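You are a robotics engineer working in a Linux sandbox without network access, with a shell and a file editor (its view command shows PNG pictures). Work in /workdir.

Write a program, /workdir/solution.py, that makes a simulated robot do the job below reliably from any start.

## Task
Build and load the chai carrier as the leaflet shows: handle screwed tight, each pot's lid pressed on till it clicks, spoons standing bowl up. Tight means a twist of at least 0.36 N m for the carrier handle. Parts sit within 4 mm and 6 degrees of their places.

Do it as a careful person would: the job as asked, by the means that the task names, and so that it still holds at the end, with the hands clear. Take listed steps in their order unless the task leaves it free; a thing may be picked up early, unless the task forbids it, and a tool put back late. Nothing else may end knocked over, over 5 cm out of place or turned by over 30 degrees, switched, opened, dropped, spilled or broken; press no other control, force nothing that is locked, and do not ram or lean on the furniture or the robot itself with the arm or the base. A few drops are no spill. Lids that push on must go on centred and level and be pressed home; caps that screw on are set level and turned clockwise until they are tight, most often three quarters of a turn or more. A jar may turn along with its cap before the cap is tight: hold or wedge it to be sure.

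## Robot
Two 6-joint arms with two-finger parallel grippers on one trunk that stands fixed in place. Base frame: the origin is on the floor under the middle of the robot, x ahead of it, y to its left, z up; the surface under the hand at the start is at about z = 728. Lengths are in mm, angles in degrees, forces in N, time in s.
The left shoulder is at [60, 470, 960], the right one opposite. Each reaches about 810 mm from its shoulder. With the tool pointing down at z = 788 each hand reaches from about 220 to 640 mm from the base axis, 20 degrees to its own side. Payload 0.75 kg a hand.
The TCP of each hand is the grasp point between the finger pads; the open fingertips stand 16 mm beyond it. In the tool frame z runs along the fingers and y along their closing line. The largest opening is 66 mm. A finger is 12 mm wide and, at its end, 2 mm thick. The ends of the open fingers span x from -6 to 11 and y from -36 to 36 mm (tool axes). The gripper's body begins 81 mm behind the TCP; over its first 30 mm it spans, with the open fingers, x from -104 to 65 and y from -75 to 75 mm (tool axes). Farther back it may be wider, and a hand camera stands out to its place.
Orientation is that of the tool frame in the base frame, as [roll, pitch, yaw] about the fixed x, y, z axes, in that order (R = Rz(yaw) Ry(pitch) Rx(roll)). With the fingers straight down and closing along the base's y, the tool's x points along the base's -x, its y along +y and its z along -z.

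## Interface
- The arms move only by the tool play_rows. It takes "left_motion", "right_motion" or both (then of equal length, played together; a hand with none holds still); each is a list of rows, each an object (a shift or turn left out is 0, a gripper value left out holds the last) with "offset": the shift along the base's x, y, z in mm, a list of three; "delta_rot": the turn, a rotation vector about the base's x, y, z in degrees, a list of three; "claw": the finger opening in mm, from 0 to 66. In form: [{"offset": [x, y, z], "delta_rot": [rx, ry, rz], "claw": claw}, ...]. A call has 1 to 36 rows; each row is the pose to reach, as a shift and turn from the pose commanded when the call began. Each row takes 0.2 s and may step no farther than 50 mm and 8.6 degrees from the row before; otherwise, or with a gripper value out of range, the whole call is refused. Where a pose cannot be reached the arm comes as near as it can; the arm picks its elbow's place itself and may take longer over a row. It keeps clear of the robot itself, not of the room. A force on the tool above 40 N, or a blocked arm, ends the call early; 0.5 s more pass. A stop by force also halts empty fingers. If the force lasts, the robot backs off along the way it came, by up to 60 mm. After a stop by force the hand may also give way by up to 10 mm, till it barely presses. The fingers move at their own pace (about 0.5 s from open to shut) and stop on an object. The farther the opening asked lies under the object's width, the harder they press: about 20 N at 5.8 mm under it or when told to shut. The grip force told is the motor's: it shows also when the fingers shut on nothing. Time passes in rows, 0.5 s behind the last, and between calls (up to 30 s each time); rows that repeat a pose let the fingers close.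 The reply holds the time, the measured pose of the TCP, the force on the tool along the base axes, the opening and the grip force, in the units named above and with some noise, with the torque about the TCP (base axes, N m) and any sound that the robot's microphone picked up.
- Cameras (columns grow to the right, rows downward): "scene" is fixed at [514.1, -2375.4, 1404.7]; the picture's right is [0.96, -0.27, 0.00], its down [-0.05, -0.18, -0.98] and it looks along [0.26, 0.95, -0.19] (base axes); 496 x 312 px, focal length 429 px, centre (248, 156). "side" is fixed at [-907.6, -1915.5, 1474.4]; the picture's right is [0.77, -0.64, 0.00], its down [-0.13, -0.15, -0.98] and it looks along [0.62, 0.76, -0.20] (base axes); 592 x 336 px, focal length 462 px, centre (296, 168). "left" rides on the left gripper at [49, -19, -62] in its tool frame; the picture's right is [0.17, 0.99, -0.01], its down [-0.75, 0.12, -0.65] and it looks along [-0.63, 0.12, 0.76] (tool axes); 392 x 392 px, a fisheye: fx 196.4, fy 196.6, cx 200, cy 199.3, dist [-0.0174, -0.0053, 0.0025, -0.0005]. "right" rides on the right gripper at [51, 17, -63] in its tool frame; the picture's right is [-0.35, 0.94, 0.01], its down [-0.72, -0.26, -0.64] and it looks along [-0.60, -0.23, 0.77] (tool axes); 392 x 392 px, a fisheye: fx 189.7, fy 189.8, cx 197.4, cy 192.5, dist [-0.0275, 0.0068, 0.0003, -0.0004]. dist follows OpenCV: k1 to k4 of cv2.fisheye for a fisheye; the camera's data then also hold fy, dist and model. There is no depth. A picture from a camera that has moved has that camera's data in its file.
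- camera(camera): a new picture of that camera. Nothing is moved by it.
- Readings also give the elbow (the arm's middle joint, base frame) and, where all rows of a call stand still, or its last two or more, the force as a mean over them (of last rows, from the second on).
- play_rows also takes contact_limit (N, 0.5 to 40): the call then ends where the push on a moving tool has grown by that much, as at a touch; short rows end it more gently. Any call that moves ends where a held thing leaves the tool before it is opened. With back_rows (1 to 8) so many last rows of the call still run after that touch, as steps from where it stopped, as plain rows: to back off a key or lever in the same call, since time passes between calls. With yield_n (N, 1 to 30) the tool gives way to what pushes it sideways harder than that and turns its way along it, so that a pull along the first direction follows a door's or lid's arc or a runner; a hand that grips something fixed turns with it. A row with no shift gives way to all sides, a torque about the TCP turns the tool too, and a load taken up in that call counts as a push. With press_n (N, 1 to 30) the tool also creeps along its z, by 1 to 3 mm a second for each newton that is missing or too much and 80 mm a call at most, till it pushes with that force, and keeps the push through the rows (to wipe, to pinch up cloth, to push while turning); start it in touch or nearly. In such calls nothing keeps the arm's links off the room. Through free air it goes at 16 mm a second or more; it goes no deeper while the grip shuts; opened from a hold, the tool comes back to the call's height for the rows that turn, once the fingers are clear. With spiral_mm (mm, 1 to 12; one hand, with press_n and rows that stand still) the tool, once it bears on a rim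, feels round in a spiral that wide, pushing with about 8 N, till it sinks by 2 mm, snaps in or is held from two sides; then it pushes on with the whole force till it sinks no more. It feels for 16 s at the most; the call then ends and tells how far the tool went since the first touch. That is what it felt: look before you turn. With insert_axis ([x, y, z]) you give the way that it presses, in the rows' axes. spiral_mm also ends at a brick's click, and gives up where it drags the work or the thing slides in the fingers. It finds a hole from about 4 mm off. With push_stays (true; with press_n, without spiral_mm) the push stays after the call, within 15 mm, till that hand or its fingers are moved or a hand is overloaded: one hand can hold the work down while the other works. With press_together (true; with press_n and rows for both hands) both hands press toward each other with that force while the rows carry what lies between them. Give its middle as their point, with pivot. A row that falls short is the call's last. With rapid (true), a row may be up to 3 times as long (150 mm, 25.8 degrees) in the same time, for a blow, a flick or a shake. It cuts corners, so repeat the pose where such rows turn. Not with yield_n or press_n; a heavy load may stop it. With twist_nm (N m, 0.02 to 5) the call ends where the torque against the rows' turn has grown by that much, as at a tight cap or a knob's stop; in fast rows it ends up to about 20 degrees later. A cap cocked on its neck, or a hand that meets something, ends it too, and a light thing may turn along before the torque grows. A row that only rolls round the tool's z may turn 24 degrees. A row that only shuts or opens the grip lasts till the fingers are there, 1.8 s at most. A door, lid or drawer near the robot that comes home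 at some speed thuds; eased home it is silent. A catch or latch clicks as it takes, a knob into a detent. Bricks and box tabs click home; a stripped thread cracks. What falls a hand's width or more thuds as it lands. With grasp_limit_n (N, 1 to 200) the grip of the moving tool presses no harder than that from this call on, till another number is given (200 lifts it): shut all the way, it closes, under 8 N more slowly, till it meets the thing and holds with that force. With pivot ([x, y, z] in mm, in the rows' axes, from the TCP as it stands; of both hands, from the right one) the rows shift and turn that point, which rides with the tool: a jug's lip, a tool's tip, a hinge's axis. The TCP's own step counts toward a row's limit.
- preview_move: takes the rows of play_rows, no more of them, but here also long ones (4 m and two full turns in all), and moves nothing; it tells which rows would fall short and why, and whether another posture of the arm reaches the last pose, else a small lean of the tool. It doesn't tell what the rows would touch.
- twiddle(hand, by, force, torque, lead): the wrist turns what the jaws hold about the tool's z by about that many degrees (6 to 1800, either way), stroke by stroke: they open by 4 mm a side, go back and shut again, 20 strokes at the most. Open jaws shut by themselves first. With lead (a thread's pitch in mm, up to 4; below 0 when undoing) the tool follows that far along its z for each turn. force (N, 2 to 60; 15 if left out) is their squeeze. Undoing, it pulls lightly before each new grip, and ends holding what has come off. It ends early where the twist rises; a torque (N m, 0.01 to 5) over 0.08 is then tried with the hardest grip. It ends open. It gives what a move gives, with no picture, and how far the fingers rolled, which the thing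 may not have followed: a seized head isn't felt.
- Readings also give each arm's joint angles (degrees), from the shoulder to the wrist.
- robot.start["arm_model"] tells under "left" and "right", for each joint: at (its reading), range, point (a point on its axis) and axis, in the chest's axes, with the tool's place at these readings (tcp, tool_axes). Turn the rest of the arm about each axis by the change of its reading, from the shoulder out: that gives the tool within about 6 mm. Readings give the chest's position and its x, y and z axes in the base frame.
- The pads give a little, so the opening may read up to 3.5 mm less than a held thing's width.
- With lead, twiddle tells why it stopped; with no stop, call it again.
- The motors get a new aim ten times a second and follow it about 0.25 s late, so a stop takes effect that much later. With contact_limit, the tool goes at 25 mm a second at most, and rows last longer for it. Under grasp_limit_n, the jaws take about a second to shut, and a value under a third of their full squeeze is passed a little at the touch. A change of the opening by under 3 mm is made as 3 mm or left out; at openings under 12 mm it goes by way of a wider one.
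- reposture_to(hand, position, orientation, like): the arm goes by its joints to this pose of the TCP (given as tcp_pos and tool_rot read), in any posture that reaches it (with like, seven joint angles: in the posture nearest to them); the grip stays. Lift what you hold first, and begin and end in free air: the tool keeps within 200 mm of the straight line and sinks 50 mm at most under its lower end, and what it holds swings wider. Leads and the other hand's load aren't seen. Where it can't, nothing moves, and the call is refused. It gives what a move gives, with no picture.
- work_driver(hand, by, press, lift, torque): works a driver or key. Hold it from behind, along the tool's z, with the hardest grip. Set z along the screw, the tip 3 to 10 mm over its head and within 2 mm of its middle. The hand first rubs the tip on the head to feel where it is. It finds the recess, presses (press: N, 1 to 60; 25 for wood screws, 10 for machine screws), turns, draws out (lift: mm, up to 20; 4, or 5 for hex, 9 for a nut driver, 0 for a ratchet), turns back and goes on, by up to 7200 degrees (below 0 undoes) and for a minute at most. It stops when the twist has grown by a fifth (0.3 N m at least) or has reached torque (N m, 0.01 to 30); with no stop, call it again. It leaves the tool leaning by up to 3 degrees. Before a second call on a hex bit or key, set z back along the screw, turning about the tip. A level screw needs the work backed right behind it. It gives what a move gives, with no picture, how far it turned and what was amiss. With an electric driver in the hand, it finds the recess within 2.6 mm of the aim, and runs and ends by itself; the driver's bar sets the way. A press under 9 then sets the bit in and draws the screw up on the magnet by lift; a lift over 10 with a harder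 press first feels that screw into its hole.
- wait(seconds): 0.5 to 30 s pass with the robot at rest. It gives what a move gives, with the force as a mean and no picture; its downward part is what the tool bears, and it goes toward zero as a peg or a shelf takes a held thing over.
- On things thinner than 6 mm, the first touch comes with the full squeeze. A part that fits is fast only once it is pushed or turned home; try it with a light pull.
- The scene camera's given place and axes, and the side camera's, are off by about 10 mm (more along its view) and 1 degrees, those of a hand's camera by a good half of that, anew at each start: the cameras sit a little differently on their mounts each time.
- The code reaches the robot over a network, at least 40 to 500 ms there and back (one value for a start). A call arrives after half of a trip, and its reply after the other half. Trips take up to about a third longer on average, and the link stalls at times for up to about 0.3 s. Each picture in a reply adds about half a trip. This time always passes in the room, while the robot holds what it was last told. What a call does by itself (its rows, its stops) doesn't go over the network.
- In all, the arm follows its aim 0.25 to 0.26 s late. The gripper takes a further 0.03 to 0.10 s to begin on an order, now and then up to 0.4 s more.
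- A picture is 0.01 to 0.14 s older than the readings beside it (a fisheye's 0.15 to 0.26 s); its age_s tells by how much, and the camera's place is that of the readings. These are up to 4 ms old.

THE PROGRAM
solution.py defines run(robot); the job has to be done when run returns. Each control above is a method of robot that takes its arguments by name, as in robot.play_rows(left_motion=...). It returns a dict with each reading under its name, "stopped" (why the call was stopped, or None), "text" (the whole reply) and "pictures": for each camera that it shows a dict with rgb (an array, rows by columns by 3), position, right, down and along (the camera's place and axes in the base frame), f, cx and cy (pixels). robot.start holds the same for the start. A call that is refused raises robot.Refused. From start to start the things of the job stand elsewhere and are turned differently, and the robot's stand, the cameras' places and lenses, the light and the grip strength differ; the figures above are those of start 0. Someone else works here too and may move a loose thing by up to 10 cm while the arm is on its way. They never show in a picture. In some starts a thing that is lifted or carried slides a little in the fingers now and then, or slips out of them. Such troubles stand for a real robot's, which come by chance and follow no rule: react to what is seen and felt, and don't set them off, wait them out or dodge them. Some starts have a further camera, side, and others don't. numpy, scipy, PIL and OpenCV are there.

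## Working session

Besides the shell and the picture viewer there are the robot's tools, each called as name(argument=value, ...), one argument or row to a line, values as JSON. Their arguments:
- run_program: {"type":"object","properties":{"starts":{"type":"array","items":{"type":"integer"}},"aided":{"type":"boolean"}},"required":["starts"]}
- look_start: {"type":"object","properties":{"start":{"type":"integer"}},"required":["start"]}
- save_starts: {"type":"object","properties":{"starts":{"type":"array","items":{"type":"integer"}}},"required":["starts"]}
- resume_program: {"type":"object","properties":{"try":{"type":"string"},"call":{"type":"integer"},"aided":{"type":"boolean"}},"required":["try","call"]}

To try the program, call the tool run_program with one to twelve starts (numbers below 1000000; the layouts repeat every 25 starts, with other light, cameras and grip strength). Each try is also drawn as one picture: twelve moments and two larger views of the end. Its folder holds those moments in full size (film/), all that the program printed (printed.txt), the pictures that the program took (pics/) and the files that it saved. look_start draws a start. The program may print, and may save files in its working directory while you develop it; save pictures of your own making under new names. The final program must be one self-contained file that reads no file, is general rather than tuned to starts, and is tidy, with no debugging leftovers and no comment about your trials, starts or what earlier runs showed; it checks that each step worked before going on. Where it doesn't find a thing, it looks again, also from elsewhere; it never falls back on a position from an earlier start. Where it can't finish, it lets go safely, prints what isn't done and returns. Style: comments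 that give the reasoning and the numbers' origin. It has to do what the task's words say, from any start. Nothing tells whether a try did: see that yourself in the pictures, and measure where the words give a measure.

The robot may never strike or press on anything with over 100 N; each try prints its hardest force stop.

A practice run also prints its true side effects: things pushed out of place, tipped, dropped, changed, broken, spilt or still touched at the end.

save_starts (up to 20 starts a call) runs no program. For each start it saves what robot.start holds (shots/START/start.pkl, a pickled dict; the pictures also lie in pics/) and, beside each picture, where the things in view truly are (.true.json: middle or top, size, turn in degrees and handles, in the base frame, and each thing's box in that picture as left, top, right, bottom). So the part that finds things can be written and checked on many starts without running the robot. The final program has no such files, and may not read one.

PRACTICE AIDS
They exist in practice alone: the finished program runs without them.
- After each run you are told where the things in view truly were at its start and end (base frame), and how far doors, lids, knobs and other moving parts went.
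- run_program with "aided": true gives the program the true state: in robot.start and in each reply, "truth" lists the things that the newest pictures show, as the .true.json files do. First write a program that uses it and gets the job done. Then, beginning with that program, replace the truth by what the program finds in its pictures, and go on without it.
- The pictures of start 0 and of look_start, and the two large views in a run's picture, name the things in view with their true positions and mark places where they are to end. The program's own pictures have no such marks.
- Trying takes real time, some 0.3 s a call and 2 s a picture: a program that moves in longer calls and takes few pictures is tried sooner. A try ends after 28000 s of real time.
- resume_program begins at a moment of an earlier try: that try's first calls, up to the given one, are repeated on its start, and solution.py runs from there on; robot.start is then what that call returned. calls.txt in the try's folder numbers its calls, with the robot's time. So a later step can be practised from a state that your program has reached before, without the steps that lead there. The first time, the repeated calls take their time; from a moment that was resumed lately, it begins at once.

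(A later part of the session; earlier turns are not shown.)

View /workdir/view/a.png

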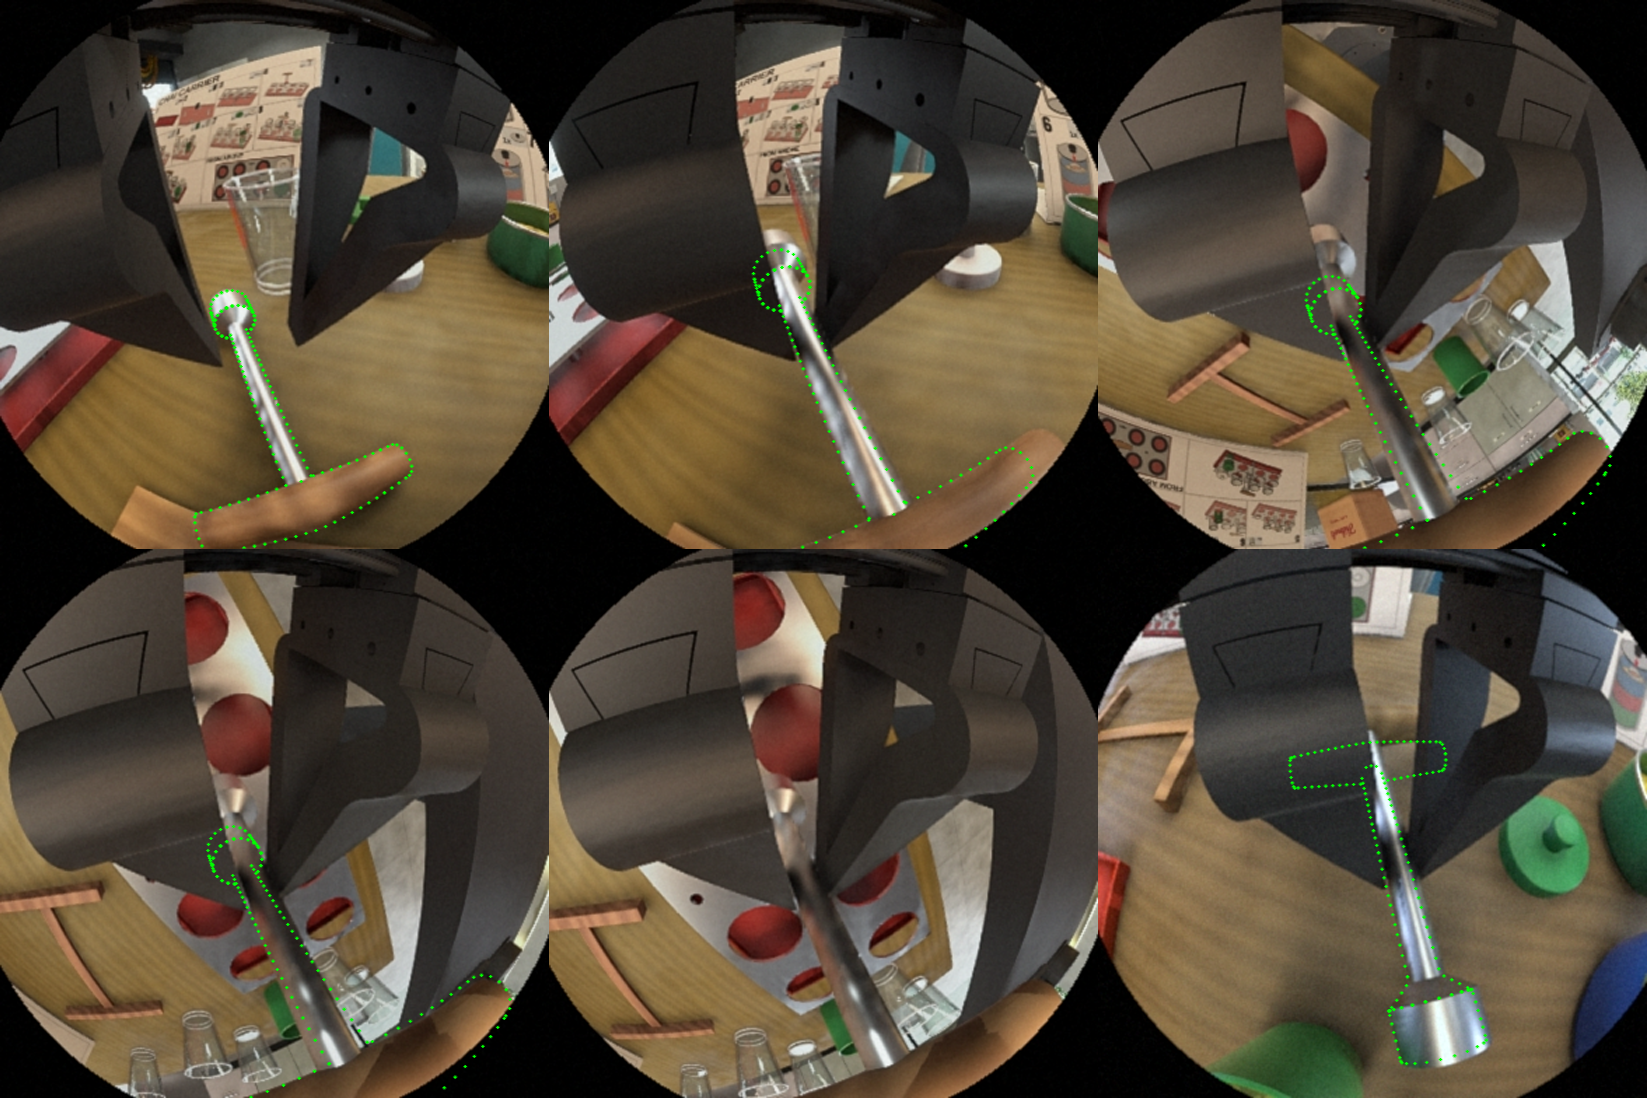

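```bash
cd /workdir && wc -l src/* && cat src/70_skills.py
```

```text
   137 src/10_geometry.py
   219 src/20_arm.py
   229 src/30_view.py
   178 src/35_shapes.py
   140 src/40_calib.py
   191 src/45_find.py
   224 src/50_room.py
   159 src/55_survey.py
   168 src/60_plan.py
   362 src/70_skills.py
   384 src/80_job.py
    79 src/90_run.py
    87 src/dev.py
  2557 total
# --------------------------------------------------------------------------------------
# Taking and placing.
# --------------------------------------------------------------------------------------
# Between flat pads a thing can slide down, or swing about the closing line. A swing that is
# tried may be off by half the step to the next; a spoon's thin tip needs the finest steps.
SLIPS = np.c_[tuple(combos((0, 6, 13), (0, 7, -7, 15, -15, 24, -24)))]
SPOON_SLIPS = np.c_[tuple(combos([0], np.arange(-21, 22, 1.5)))]


def pose_in_fingers(room, view, thing, guess):
    """The best Fit of a held thing. One view tells a lean poorly, and things seldom slip; so
    a slip counts only if clearly more of the outline fits with it, and less of it misses."""
    pads = view.tool @ shift([2.5, 0, 10 * (thing.kind not in ROUND)])
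    slips, toll, slack, reaches = SLIPS, 4, (4, 0.8, 4, 1.5, 5, 1.5), (6, 4, 3, 2, 2)
    if thing.kind == "spoon":  # only its tip tells a swing
        slips, toll = SPOON_SLIPS if view.sees(origin(guess)) else [], 10
        slack, reaches, view = (0.7, 0.7, 0.7, 0.7, 1, 10), (3, 2, 2), copy.copy(view)
        for hole in [*apply(room.one("block").pose, BLOCK_HOLES + 30 * Z), *apply(room.one("plate").pose, SPOON_HOLES)]:
            view.clear = view.clear & 1 - view.cover(ring(hole, 4.5, 8)[:, :3], 1)  # a hole looks like that tip

    def fitted(slide, swing, slack, toll):
        start = shift(-slide * Z) @ pads @ turn(1, swing) @ inv(pads) @ guess
        fit = Fit(thing.shape.outline, start, [view], slack, reaches, about=pads)
        score = (fit.share - 0.55) * fit.count  # a right pose has a share of 0.8, a wrong one 0.3
        if thing.kind == "spoon":  # its stem has to show up to the tip, and not beyond
            clearly = stands_out(view, apply(fit.pose, np.outer([3, 6, 9, 12, -7, -10, -13], Z)))[0]
            score += 30 * (clearly[:4].mean() - clearly[4:].min())
        return score - toll, fit

    fits = [fitted(0, 0, (2, 0.8, 2, 0.1, 0.1, 0.1) if thing.kind in ROUND else slack, 0)]
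    fits += [fitted(slide, swing, slack, toll + 0.15 * (slide + abs(swing))) for slide, swing in slips]
    return max(fits, key=lambda pair: pair[0])[1]


def check_hold(room, arm):
    """Look how the thing sits in the fingers, and give the picture."""
    view, thing = arm.look(), arm.held
    record('prior', view.index, thing.name, view.tool @ arm.in_hand)  #DEV
    fit = pose_in_fingers(room, view, thing, view.tool @ arm.in_hand)
    note('hold', thing.name, fit.share, fit.count, untwist(inv(view.tool) @ fit.pose @ inv(arm.in_hand)), arm.width)  #DEV
    if fit.share > 0.4 and thing.kind != "rest":  # that one may sag: the table will right it
        arm.in_hand = inv(view.tool) @ fit.pose
    thing.pose = view.tool @ arm.in_hand
    record('hold', view.index, thing.name, thing.pose)  #DEV
    return view


def look_closely(room, arm, thing):
    """Make sure that a thing is where it is thought to be, and measure it anew."""
    views, slack, about = [arm.look()], None, None
    if thing.stands_in_hole:  # the block shows its place better than the thin spoon does
        block = room.one("block")
        found = refit(block, views, room.resting())
        if found.merit > 1:
            for standing in [spoon for spoon in room.loose("spoon") if spoon.stands_in_hole] + [block]:
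                standing.pose = found.pose @ inv(block.pose) @ standing.pose
        slack, about = (0.3, 0.3, 0.3, 1.2, 1.2, 8), apply(thing.pose, 20 * Z)
    plain = Thing(thing.kind, thing.pose)  # of any colour, since it may be in the hand's shadow
    found = refit(plain, views, room.resting(thing), slack, about)
    if found.merit < 1.4 and not thing.stands_in_hole:
        found = refit_widely(plain, views, room.resting(thing))
    note('seen', thing.name, found.merit, untwist(shift(-thing.middle) @ found.pose @ inv(thing.pose) @ shift(thing.middle)))  #DEV
    record('seen', views[0].index, thing.name, found.pose)  #DEV
    if found.merit < 1:
        raise Trouble(f"the {thing.name} is not where it should be")
    thing.pose = found.pose


def get_ready(room, plan):
    room.in_work = plan.thing
    if plan.cost == np.inf:
        room.reserve = max(room.reserve - 1.75, -1)  # next time, less room will do
        raise Trouble(f"no hand can get at the {plan.thing.name}")
    if not plan.arm.partner.held:
        room.park(plan.arm.partner)
    plan.arm.grip(plan.opening)


def grasp(room, plan):
    """Go to a thing, look once more, and close the fingers on it."""
    thing, arm, grip = plan.thing, plan.arm, plan.grip
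    note('PLAN', thing.name, arm.side, plan.final, plan.cost, 180 - lean(thing.pose @ grip), 180 - lean(plan.target @ grip), origin(grip), origin(plan.target))  #DEV
    get_ready(room, plan)
    room.travel(arm, arm.solve(thing.pose @ grip @ shift(-BACK * Z))[0])
    look_closely(room, arm, thing)
    goal = thing.pose @ grip
    arm.settle(goal @ shift(-36 * Z), within=1.5)
    arm.move(goal, step=8)
    arm.settle(goal, within=1.2, tries=2)
    note('at', untwist(inv(goal) @ arm.pose))  #DEV
    if norm(origin(arm.pose) - origin(goal)) > 7:
        raise Trouble(f"the fingers met something on their way to the {thing.name}")
    width = arm.grip(0)
    note('width', width, untwist(inv(goal) @ arm.pose))  #DEV
    if not max(plan.width - 5.5, 1.5) < width < plan.width + 5:
        raise Trouble(f"the fingers closed to {width} mm on the {thing.name}")
    arm.held, arm.held_width, arm.in_hand = thing, width, inv(arm.pose) @ thing.pose
    arm.taken_from, arm.taken_at = thing.pose, arm.pose
    arm.in_hand[1, 3] = inv(plan.grip)[1, 3]  # the fingers have centred it


def pushing(arm, force):
    """The change of the motors' aims that makes the hand push with a force."""
    slope = slopes_of(lambda q: origin(arm.true_pose(q)), arm.q)[1]
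    return np.degrees(np.degrees(force @ slope) / 1000 / JOINT_STIFFNESS)


def enter(arm, rim):
    """Lower what is held through the pose at which it meets the rim of its seat. Where it
    lands on the rim, feel round in widening circles with a light push till it sinks. Not so
    with a spoon: its tip would stick, and it would only swing in the fingers."""
    radii = {"spoon": (), "lid": (1.2, 2.2, 3.2)}.get(arm.held.kind, (1.0, 1.8, 2.6, 3.5, 4.5))
    arm.settle(shift(3.5 * Z) @ rim, within=0.6)
    note('over', origin(arm.pose) - origin(rim))  #DEV
    arm.move(shift(-6.5 * Z) @ rim, step=2.5)
    for radius in (*radii, None):
        off = origin(arm.pose) - origin(rim)
        note('enter', radius, off, *feel(arm)[:1])  #DEV
        if off[2] < -3.8 or radius is None:
            break
        spots = np.vstack([radius * heading(np.arange(0, 361, 40) + 100 * radius), 0 * Z])
        arm.follow(arm.solve(shift(spots + off[2] * Z) @ rim)[0], effort=pushing(arm, -4 * Z))
    if off[2] > 0:  # it met the rim early, so it hangs that much lower than was thought
        arm.in_hand = inv(arm.pose) @ shift(-(off[2] + 1) * Z) @ arm.pose @ arm.in_hand
    return off[2] < -3.8


def lower(arm, goal, beyond=3.0):
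    """Go down till what is held rests, a little at a time so that nothing is forced. Gives
    how far above the goal the hand has stopped."""
    height = (origin(arm.pose) - origin(goal))[2]
    for aim in np.linspace(height, -beyond, int(abs(height) / 15) + 2)[1:]:
        arm.move(shift(aim * Z) @ goal, step=5)
        height = (origin(arm.pose) - origin(goal))[2]
        if height > aim + 6:
            break
    return height


def centre(arm, goal):
    """A glass or pot has up to 3 mm of play in its hole. Where the hand has strayed in setting
    it down, ease it up and set it down again, aiming off by as much."""
    aim = 0 * Z
    for _ in range(4):
        off = origin(arm.pose) - origin(goal)
        if norm(off[:2]) < 1:
            break
        aim = aim - 0.7 * off * [1, 1, 0]
        arm.move(shift(aim + (off[2] + 4) * Z) @ goal)
        arm.move(shift(aim + min(off[2] - 1.5, -1) * Z) @ goal, step=3)


# A spoon is let go once its tip is 5 mm into the socket, since the hand has no room lower down.
SPOON_SEAT, SPOON_SLIDE = 6.0, 8.0
THREAD_START = PLATE_SEAT + 5  # the handle drops this far onto the stud before it has to be turned
# How far above its seat a part meets the rim of the hole, the stud, or the pot.
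ENTRY = {"glass": PLATE_SEAT - TRAY_FLOOR, "pot": PLATE_SEAT - TRAY_FLOOR, "spoon": PLATE_SEAT - SPOON_SEAT - SPOON_SLIDE,
         "sleeve": STUD_TOP - TRAY_FLOOR, "handle": STUD_TOP - THREAD_START, "lid": 8}


def best_place(room, arm, targets, obstacles=None):
    """Which of the targets suits the way that the thing is held."""
    hold = copy.copy(GRIPS[arm.held.kind])
    hold.poses, hold.widths = inv(arm.in_hand)[None], np.array([arm.width])
    hold.openings = np.minimum(hold.widths + 12, WIDE_OPEN)
    costs = rate(room, arm, arm.held, hold, targets, room.obstacles() if obstacles is None else obstacles)[:, 0]
    if costs.min(initial=np.inf) == np.inf:
        raise Trouble(f"the {arm.held.name} cannot be placed as it is held")
    return targets[costs.argmin()]


def hover(room, arm, seats):
    """Bring what is held over its seat, and look at both till nothing is left to correct.
    Gives the seat, turned as suits the hand."""
    base, kind, seen = room.one("base"), arm.held.kind, False
    above = (ENTRY[kind] + (30 if kind == "spoon" else 14)) * Z  # its tip has to show clear of the hole
    aside = 0 * Z
    for _ in range(5):
        seat = inv(base.pose) @ best_place(room, arm, base.pose @ seats)
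        seats = seats[axis_of(seats, 0) @ axis_of(seat, 0) > 0.8]
        room.travel(arm, arm.solve(base.pose @ shift(aside + above) @ seat @ inv(arm.in_hand))[0])
        view = check_hold(room, arm)
        seen |= locate_carrier(room, [view], origin(seat) + ENTRY[kind] * Z)
        record('carrier', view.index, room.top_of_carrier().name, room.top_of_carrier().pose)  #DEV
        left = untwist(inv(base.pose @ shift(above) @ seat) @ arm.held.pose)
        if seen and norm(left[:3]) < 8 and norm(left[3:]) < 5:
            return seat
        if aside.any() and not seen:
            raise Trouble("the carrier is not where it was")
        aside = 35 * Z * (not seen)  # from higher up it hides less of the carrier
    raise Trouble(f"the {arm.held.name} does not keep still in the fingers")


def release(arm, wider=12):
    """Open a little and draw the fingers back, as far as the arm can."""
    if arm.held:
        arm.let_go()
    arm.grip(arm.width + wider)
    for back in (BACK, BACK * 0.7, BACK * 0.4):
        path = arm.straight(arm.pose @ shift(-back * Z), step=10)
        if path:
            arm.follow(path)
            break


def pick(room, plan):
    grasp(room, plan)
    plan.arm.move(shift(STROKE[plan.thing.kind] * Z) @ plan.arm.pose, step=10)
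    check_hold(room, plan.arm)


# Where the hand aims at each try at a hole: twice where it is seen, then round about that.
AIMS = [0 * Z, 0 * Z, *(2.0 * heading(np.array([0, 120, 240, 60, 180, 300])))]


def put_down(room, arm, target):
    """Set what is held on the table, or a spoon back into its block."""
    thing = arm.held
    depth = 30 * (thing.kind == "spoon" and lean(target) < 20)
    for aim in AIMS if depth else AIMS[:1]:
        room.travel(arm, arm.solve(shift((depth + 20) * Z) @ target @ inv(arm.in_hand))[0])
        check_hold(room, arm)
        goal = shift(aim) @ target @ inv(arm.in_hand)
        down = (not depth or enter(arm, shift(depth * Z) @ goal)) and lower(arm, goal) < (12 if thing.kind == "rest" else 7)
        note('put', origin(arm.pose) - origin(goal))  #DEV
        if down:
            release(arm)
            thing.pose = target
            return look_closely(room, arm, thing)
        arm.move(shift(20 * Z) @ arm.pose, step=10)
    raise Trouble(f"something is in the way of the {thing.name}")


def make_room(room, thing, targets):
    """A plan that moves the loose part which keeps the hands from a thing, or None."""
    others = [other for other in room.things if other.kind in ROUND and other.seat is None and other is not thing]
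    for other in sorted(others, key=lambda other: norm(other.middle - thing.middle))[:4]:
        room.things.remove(other)
        freed = Plan(room, thing, targets, relay=True)
        # It goes neither into that hand's way again, nor into the way that the carrier will slide.
        taken = np.vstack([room.obstacles(), rod(thing.middle, apply(thing.pose @ freed.grip, -HAND * Z), 80, 20),
                           rod(room.centre, origin(room.one("base").pose), 180, 20)])
        room.things.append(other)
        spots = free_spots(room, other, taken) if freed.cost < np.inf else []
        if len(spots):
            plan = Plan(room, other, (spots[:, None] @ ANY_TURN[::2]).reshape(-1, 4, 4))
            if plan.cost < np.inf:
                plan.final = False
                return plan


def fetch(room, thing, seats):
    """Take a part in a grip that suits one of the seats; if need be, by way of other spots, or
    after moving another. Gives the arm that holds it."""
    for _ in range(5):
        targets = room.one("base").pose @ seats
        plan = Plan(room, thing, targets, relay=True)
        if plan.cost == np.inf:
            plan = make_room(room, thing, targets) or plan
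        if plan.final:
            pick(room, plan)
            return plan.arm
        if plan.thing.stands_in_hole:
            spin = inv(thing.pose) @ plan.target
            grasp(room, plan)
            plan.arm.move(thing.pose @ spin @ inv(plan.arm.in_hand))
            release(plan.arm)
        else:
            pick(room, plan)
            put_down(room, plan.arm, plan.target)
    raise Trouble(f"no grip on the {thing.name} leads to its place")


def choose(room, name, targets):
    """Of like parts that suit the targets about equally, one from the right: the glasses'
    holes that are left for later are hard to reach from there."""
    loose = room.loose(name)
    if not loose:
        raise Trouble(f"no loose {name} is to be seen")
    return loose[0] if len(loose) == 1 else min(
        loose, key=lambda thing: min(Plan(room, thing, targets).cost, 9) + thing.middle[1] / 200)


def insert(room, name, spot):
    """Fetch a part and lower it into its seat at a spot of the carrier."""
    if any(thing.seat is not None and norm(origin(thing.seat) - spot) < 10 for thing in room.all(name)):
        return
    slide = SPOON_SLIDE * Z * (name == "spoon")
    seats = shift(spot + slide) @ ANY_TURN
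    thing = choose(room, name, room.one("base").pose @ seats)
    arm = fetch(room, thing, seats)
    for aim in AIMS:
        seat = hover(room, arm, seats)
        goal = shift(aim) @ room.one("base").pose @ seat @ inv(arm.in_hand)
        rim = shift(ENTRY[thing.kind] * Z) @ goal
        arm.heard = ""
        home = enter(arm, rim)
        if home and thing.kind == "lid":
            press_on(arm)
        elif home:
            beyond = 0.5 if thing.kind == "spoon" else 3
            home = lower(arm, goal, beyond) < max(4, 0.2 * ENTRY[thing.kind])
        if home and thing.kind == "handle":  # beside the stud it sinks too, by tipping the plate
            thing.pose = arm.pose @ arm.in_hand
            home = locate_carrier(room, [arm.look()])
        if home and thing.kind in ("glass", "pot", "lid"):
            centre(arm, goal)
        note('down', home, origin(arm.pose) - origin(goal), rel(thing.kind, spot))  #DEV
        if home:
            thing.seat = shift(-slide) @ seat
            release(arm)
            return inspect(room, thing, [arm.look()])
        arm.move(shift(14 * Z) @ rim, step=8)
    raise Trouble(f"the {thing.name} does not go into its place")


def press_on(arm):
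    """Press a lid ever harder till it snaps home, which takes 25 N at most."""
    def snapped():
        return "snap" in arm.heard or "click" in arm.heard

    start = arm.pose
    for force in range(6, 43, 4):  # the joints' friction takes up part of it
        note('press', force, origin(arm.pose) - origin(start), *feel(arm)[:2])  #DEV
        if snapped() or arm.reply[arm.side + "_wrist_force"][2] > 33:  # the robot stops at 40
            break
        arm.follow([arm.q], effort=pushing(arm, -force * Z))
    arm.guess_command()  # ease off outright: a hard push may have reset the command unannounced
    arm.fix_command()
    note('eased', origin(arm.pose) - origin(start), *feel(arm)[:2])  #DEV
    if not snapped():
        arm.move(shift(25 * Z) @ start, step=8)
        raise Trouble(f"the {arm.held.name} does not click home")


def spoon_shows(room, spoon, views):
    """How clearly a spoon is seen to stand in its hole: about 1.2 if it does, 0.4 if not."""
    foot = origin(spoon.pose)
    return spoon_at(foot, views, room.resting(spoon)).merit * np.max(stems(views, patch(foot, 3), room.table))


def inspect(room, thing, views):
    """Make sure that a part which was felt to go home also sits in its seat, within the
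    task's 4 mm and 6 degrees. One that is seen out of it, or is not seen from elsewhere
    either, counts as loose again."""
    locate_carrier(room, views, origin(thing.seat))
    thing.pose = room.one("base").pose @ thing.seat
    seated = refit(thing, views, room.resting(), (0.5, 0.5, 0.5, 0.3, 0.3, 10), reaches=(3, 2))
    found = refit(thing, views, room.resting(), (5, 5, 5, 4, 4, 10))
    note('INSPECT', thing.name, seated.merit, found.merit, found.in_view, found.middle - thing.middle, lean(found.pose), rel(thing.kind, origin(thing.seat)))  #DEV
    record('seen', views[0].index, thing.name, found.pose)  #DEV
    astray = found.merit > max(1.4, 2 * seated.merit) and (norm(found.middle - thing.middle) > 4 or lean(found.pose) > 6)
    if thing.kind == "spoon":  # it topples unless it is in its hole, so it only has to show
        note('spoon shows', spoon_shows(room, thing, views))  #DEV
        astray = spoon_shows(room, thing, views) < 0.55 and spoon_shows(room, thing, look_round(room, thing.middle)) < 0.6
    elif thing.kind != "lid" and max(found.merit, seated.merit) < 1.1:  # a lid's click is proof enough
        astray = refit_widely(thing, look_round(room, thing.middle), room.resting()).merit < 1
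    if astray:
        thing.pose, thing.seat = found.pose, None
        raise Trouble(f"the {thing.name} does not sit in its place")
```

```bash
cd /workdir && cat src/60_plan.py
```

```text
# --------------------------------------------------------------------------------------
# Choosing how to hold a thing, so that one grip serves both to take and to place it.
# --------------------------------------------------------------------------------------
class Grips:
    """Tool poses in a thing's axes, each with its cost, the width between the pads, and
    the opening to come with. `ends` are the same grips at the time of placing."""

    def __init__(self, *families):
        rows = []
        for point, azimuths, tilts, short, width, opening, cost, *rolled in families:
            azimuth, tilt, roll = combos(azimuths, tilts, (0, 180))
            # The pads' middle line lies 2.5 mm off the TCP.
            poses = aimed(point, azimuth, tilt, roll + sum(rolled)) @ shift([-2.5, 0, -short])
            rows.append((poses, cost + (tilt / 50)**2, 0 * tilt + width, 0 * tilt + opening))
        self.poses, self.costs, self.widths, self.openings = map(np.concatenate, zip(*rows))
        self.ends = self


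TILTS, FINE_TILTS = np.arange(0, 71, 7), np.arange(0, 43, 2)
GRIPS = {  # where the fingers aim, azimuths, tilts, how far short the TCP stays, width, opening, cost
    # A glass at the limit of the reach is taken with the very tips.
    "glass": Grips((72 * Z, [0], TILTS, 0, 54, 66, 0), (76 * Z, [0], TILTS[7:], 12, 54, 66, 1.5),
                   *[(79 * Z, [0], (56, 60, 64, 68), short, 53, 66, short / 5) for short in (19, 23, 27)]),
    "pot": Grips((60 * Z, [0], TILTS, 2, 49.5, 66, 0)),
    "lid": Grips((24.5 * Z, [0], TILTS, 6.5, 16, 34, 0)),
    "sleeve": Grips((26 * Z, [0], TILTS, 3, 22, 40, 0)),
    # A spoon is held by its stem: its rounded bowl would swivel between the pads. Steep
    # fingers have to pass the bowl's flat faces; slanting ones reach under it from any side.
    "spoon": Grips((77 * Z, [0], np.arange(0, 71, 2.5), 10, 6, 22, 0),
                   (67 * Z, np.arange(15, 180, 15), TILTS[6:], 10, 6, 22, 0.3),
                   (67 * Z, [90], np.arange(42, 127, 7), 14, 6, 22, 1)),
    # The handle by its stem where it balances, by its bar from above, or, as it lies, across its bar.
    "handle": Grips(*[(z * Z, [90], np.arange(35, 127, 7), 10, 8, 26, cost) for z, cost in ((62, 0.2), (74, 0), (86, 0.1))],
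                    (70 * Z, [70, 110], np.arange(42, 127, 14), 11.5, 8, 20, 0.8),
                    (92 * Z, [60, 68, 112, 120], np.arange(56, 99, 7), 11.5, 8, 20, 1.2),
                    (105 * Z, [90], np.arange(76, 127, 14), 10, 8, 26, 1),
                    (BAR_HEIGHT * Z, [0], TILTS[:4], 4, 18.5, 40, 0),
                    *[([x, 0, BAR_HEIGHT], np.arange(48, 133, 7), [76, 90], 9, 17, 31, 1, 90) for x in (24, -24)]),
    # The plate is held by a web between two holes near its middle; farther out it twists free.
    "plate": Grips(([50, 0, -1.5], [0, 180], FINE_TILTS, 6, 28, 50, 1.5),
                   ([0, 40, -1.5], [270], FINE_TILTS, 6, 48, 66, 0), ([0, 40, -1.5], [90], FINE_TILTS, 6, 48, 66, 1)),
    "rest": Grips(*[([89, y, 10], [90, 270], np.arange(0, 50, 4), 9, 12, 26, abs(y) / 100)
                    for y in (45, 24, -24, -45)]),
}
CAMERA_AT = [50, 0, -62]  # in the tool's axes, about the same for both hands
# A camera that looks straight along a pot cannot tell its lean.
GRIPS["pot"].costs += 1.5 * (norm(apply(GRIPS["pot"].poses, [CAMERA_AT])[:, 0, :2]) < 33)
# It does not see a spoon's tip that lies behind the fingers, whose ends are 28 degrees in from it.
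_sight = unit(origin(inv(GRIPS["spoon"].poses)) - CAMERA_AT)
GRIPS["spoon"].costs += 5 * (_sight[:, 0] < -np.sin(np.radians(22)))
# In a grip of under 31 N the plate sags about the closing line, till the fingers jam in its
# holes at a tilt of about 44 degrees. The nearer the grip is to that tilt, the better.
FIRM_GRIP = 31
SAGGING_GRIPS, _sagged = [Grips(([50, 0, -1.5], [180], tilts, 5, 28, 50, 2), ([0, 40, -1.5], [270], tilts, 5, 48, 66, 0))
                          for tilts in (FINE_TILTS, 44 + 0 * FINE_TILTS)]
SAGGING_GRIPS.ends = _sagged
SAGGING_GRIPS.costs += (lean(SAGGING_GRIPS.poses) - lean(_sagged.poses)) / 20
for _grips in (GRIPS["plate"], _sagged):  # a camera that skims the plate tells poorly how it hangs
    _grips.costs += (50 / np.maximum(apply(_grips.poses, [CAMERA_AT])[:, 0, 2], 20))**2
# Once it is on the base, the plate is only pulled or held still, so any web will do.
WEB_GRIPS = Grips(*[([x, 0, -1.5], [0, 180], TILTS[:8], 6, 28, 50, 0) for x in (50, 128, -50, -128)],
                  *[([0, y, -1.5], [90, 270], TILTS[:8], 6, 48, 66, 0) for y in (40, -40)],
                  *[(at, [0, 180], TILTS[:8], 6, 8.5, 30, 1.5) for at in box((50, 128, -50, -128), (70, -70), [-1.5])],
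                  *[(at, [90, 270], TILTS[:8], 6, 8.5, 30, 2) for at in box((158, -158), (40, -40), [-1.5])])
# The turns about its own z under which a thing is the same to take, and the same once placed.
ANY_TURN, HALF_TURN = turn(2, np.arange(0, 360, 10)), turn(2, np.array([0, 180]))
ROUND = ("glass", "pot", "lid", "sleeve")
BACK = 48.0  # the hand comes and goes along its fingers from this far off
# How far a thing is lifted to come free, or lowered to go home: the depth of its seat and more.
STROKE = {"glass": 52, "pot": 52, "lid": 25, "sleeve": 66, "spoon": 48, "handle": 30, "plate": 36, "rest": 30}


def rate(room, arm, thing, grips, places, obstacles):
    """The cost of every grip (last axis) on a thing at each of several poses; infinite
    where the hand cannot get there, or cannot come and go freely."""
    stroke = STROKE[thing.kind]
    reserve = min(room.reserve, 0) if arm.held is thing else room.reserve
    poses = places[:, None] @ grips.poses
    stops = np.array([poses, poses @ shift(-BACK / 2 * Z), poses @ shift(-BACK * Z),
                      *[shift(stroke * part * Z) @ poses for part in (1 / 3, 2 / 3, 1)]])
    q, far = backward(arm.shoulder, stops)
    # Room to the limits for later corrections, roughly in millimetres at the fingers.
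    spare = np.minimum(q - arm.zeros - JOINT_LOW, JOINT_HIGH + arm.zeros - q) * [4, 4, 2, 0.6, 0.6, 0.6]
    spare = np.minimum(spare.min(-1), WRIST_REACH - far).min(0)
    body = hand_pieces(arm)
    ok = (spare > max(reserve, 0)) & (np.abs(q - q[0]).max((0, -1)) < 35) & (clearance(grips.poses, body, thing.shape.spheres) > reserve)
    gap = np.full(ok.shape, reserve - 2.0)
    gap[ok] = clearance(stops[:, ok].reshape(-1, 4, 4), body, obstacles, room.table).reshape(len(stops), -1).min(0) - 4
    floor = room.table - 30 * (thing.kind == "rest")  # on its low bars, the tips are meant to come that near
    for opening in np.unique(grips.openings):
        some = (gap > reserve - 2) & (grips.openings == opening)
        closing = zip(finger_pieces(opening), finger_pieces(grips.widths[grips.openings == opening].min()))
        fingers = clearance(stops[:, some].reshape(-1, 4, 4), list(map(np.vstack, closing)), obstacles, floor)
        gap[some] = np.minimum(gap[some], fingers.reshape(len(stops), -1).min(0))
    cost = 1.5 * np.exp(-gap / 5) + np.exp(-np.abs(spare) / 8) + (q[0, ..., 3] / 110)**2 + (q[0, ..., 5] / 300)**2
    cost += 0.7 * np.exp(-np.abs(WRIST_REACH - far[0]) / 20)  # a stretched arm is less steady
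    if thing.kind == "rest":  # it comes down some millimetres off, and has to be taken again from there
        around = clearance(places, thing.shape.pieces, obstacles)[:, None]
        cost += 4 * np.exp(-around / 8) + 3 * np.exp(-gap / 8)
    if thing.kind == "handle":  # the plate has to show under its foot, and the picture ends 59 degrees out
        sight = unit(origin(inv(grips.poses @ arm.mount) @ shift(-25 * Z)))
        cost += np.clip((np.degrees(np.arccos(sight[:, 2])) - 59) / 8, 0, 1.5)
    for pose in room.failed:  # what has gone wrong once is tried another way
        cost += np.exp(-norm(origin(poses) - origin(pose)) / 60 - norm(norm(poses[..., :3, :3] - pose[:3, :3])) / 0.6)
    return np.where(gap > reserve - 2, cost, np.inf)


def free_spots(room, thing, obstacles, least_gap=10):
    """Poses in which a thing can be put down for a while, apart from everything else. Only
    the ground between the parts as first seen is known to be bare table."""
    if thing.stands_in_hole:  # it is just turned where it stands
        return thing.pose @ ANY_TURN[1:18:2]
    pose, _, period = RESTS[thing.kind][0]
    pose = shift(-apply(pose, thing.shape.middle) * [1, 1, 0]) @ pose
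    axes = shift(room.centre) @ turn(2, bearing(axis_of(room.one("base").pose, 0)))
    x, y, yaw = combos(range(-400, 480, 16), range(-96, 330, 16), np.arange(0, period or 1, period / 12 or 1))
    poses = axes @ shift(np.c_[x, y, 0 * x]) @ turn(2, yaw) @ pose
    beyond = (apply(poses, thing.shape.corners)[..., :2] @ room.ground[:, :2].T).max(1) + room.ground[:, 2]
    gap = np.minimum(clearance(poses, thing.shape.pieces, obstacles), 20 - beyond.max(1))
    spacing = np.clip(np.sqrt(np.sum(gap > least_gap)), 8, 40) * (2 if period == 360 else 1)  # a few hundred at most
    found = []
    while gap.max() > least_gap:
        best = gap.argmax()
        found.append(poses[best])
        gap[(yaw == yaw[best]) & (np.hypot(x - x[best], y - y[best]) < spacing)] = 0
    if thing.kind == "sleeve":  # small enough to stand between the holes of the ring plate
        found += list(room.one("plate").pose @ shift(box([0], (29, -29), [0])))
    return np.reshape(found, (-1, 4, 4))


class Plan:
    """The cheapest way for one of the arms to take a thing to one of the targets. Where no
    single grip serves well, it leads to a spot where another grip or arm can take over.
    `later` are the obstacles at the time of placing, if they differ from those now."""
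    EXTRA_MOVE = 2.5

    def __init__(self, room, thing, targets, arms=None, later=None, relay=False, grips=None):
        arms, grips = arms or room.arms, grips or GRIPS[thing.kind]
        # What is built in cannot be turned end for end.
        alike = HALF_TURN[:1] if thing.seat is not None else ANY_TURN if thing.kind in ROUND else HALF_TURN
        now = room.obstacles([thing])

        def costs(places, grips=grips, obstacles=now):  # by place, then by arm and grip
            rates = [rate(room, arm, thing, grips, places.reshape(-1, 4, 4), obstacles) + grips.costs / 2 for arm in arms]
            return np.hstack(rates).reshape(*places.shape[:-2], -1)

        self.thing = thing
        taking, placing = costs(thing.pose @ alike), costs(targets, grips.ends, now if later is None else later)
        self.cost, self.final = (taking.min(0) + placing.min(0)).min(), True
        if relay and self.cost > 2 * self.EXTRA_MOVE and taking.min() < np.inf:
            spots = free_spots(room, thing, now)[:, None] @ alike[::2 if thing.kind in ROUND else 1]
            if len(spots):
                passing = np.array([costs(spot) for spot in spots])
                best = passing.min(1)
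                onward = (best + placing.min(0)).min(1) + self.EXTRA_MOVE
                onward = np.minimum(onward, ((best[:, None] + best).min(2) + onward).min(1) + self.EXTRA_MOVE)
                total = (best + taking.min(0)).min(1) + onward
                if total.min() < self.cost:
                    self.cost, self.final = total.min(), False
                    targets, placing = spots[total.argmin()], passing[total.argmin()]
        choice = (taking.min(0) + placing.min(0)).argmin()
        side, i = divmod(choice, len(grips.poses))
        turned = alike[taking[:, choice].argmin()]
        self.grip, self.target = turned @ grips.poses[i], targets[placing[:, choice].argmin()] @ inv(turned)
        self.end_grip = turned @ grips.ends.poses[i]
        self.arm, self.width, self.opening = arms[side], grips.widths[i], grips.openings[i]
```

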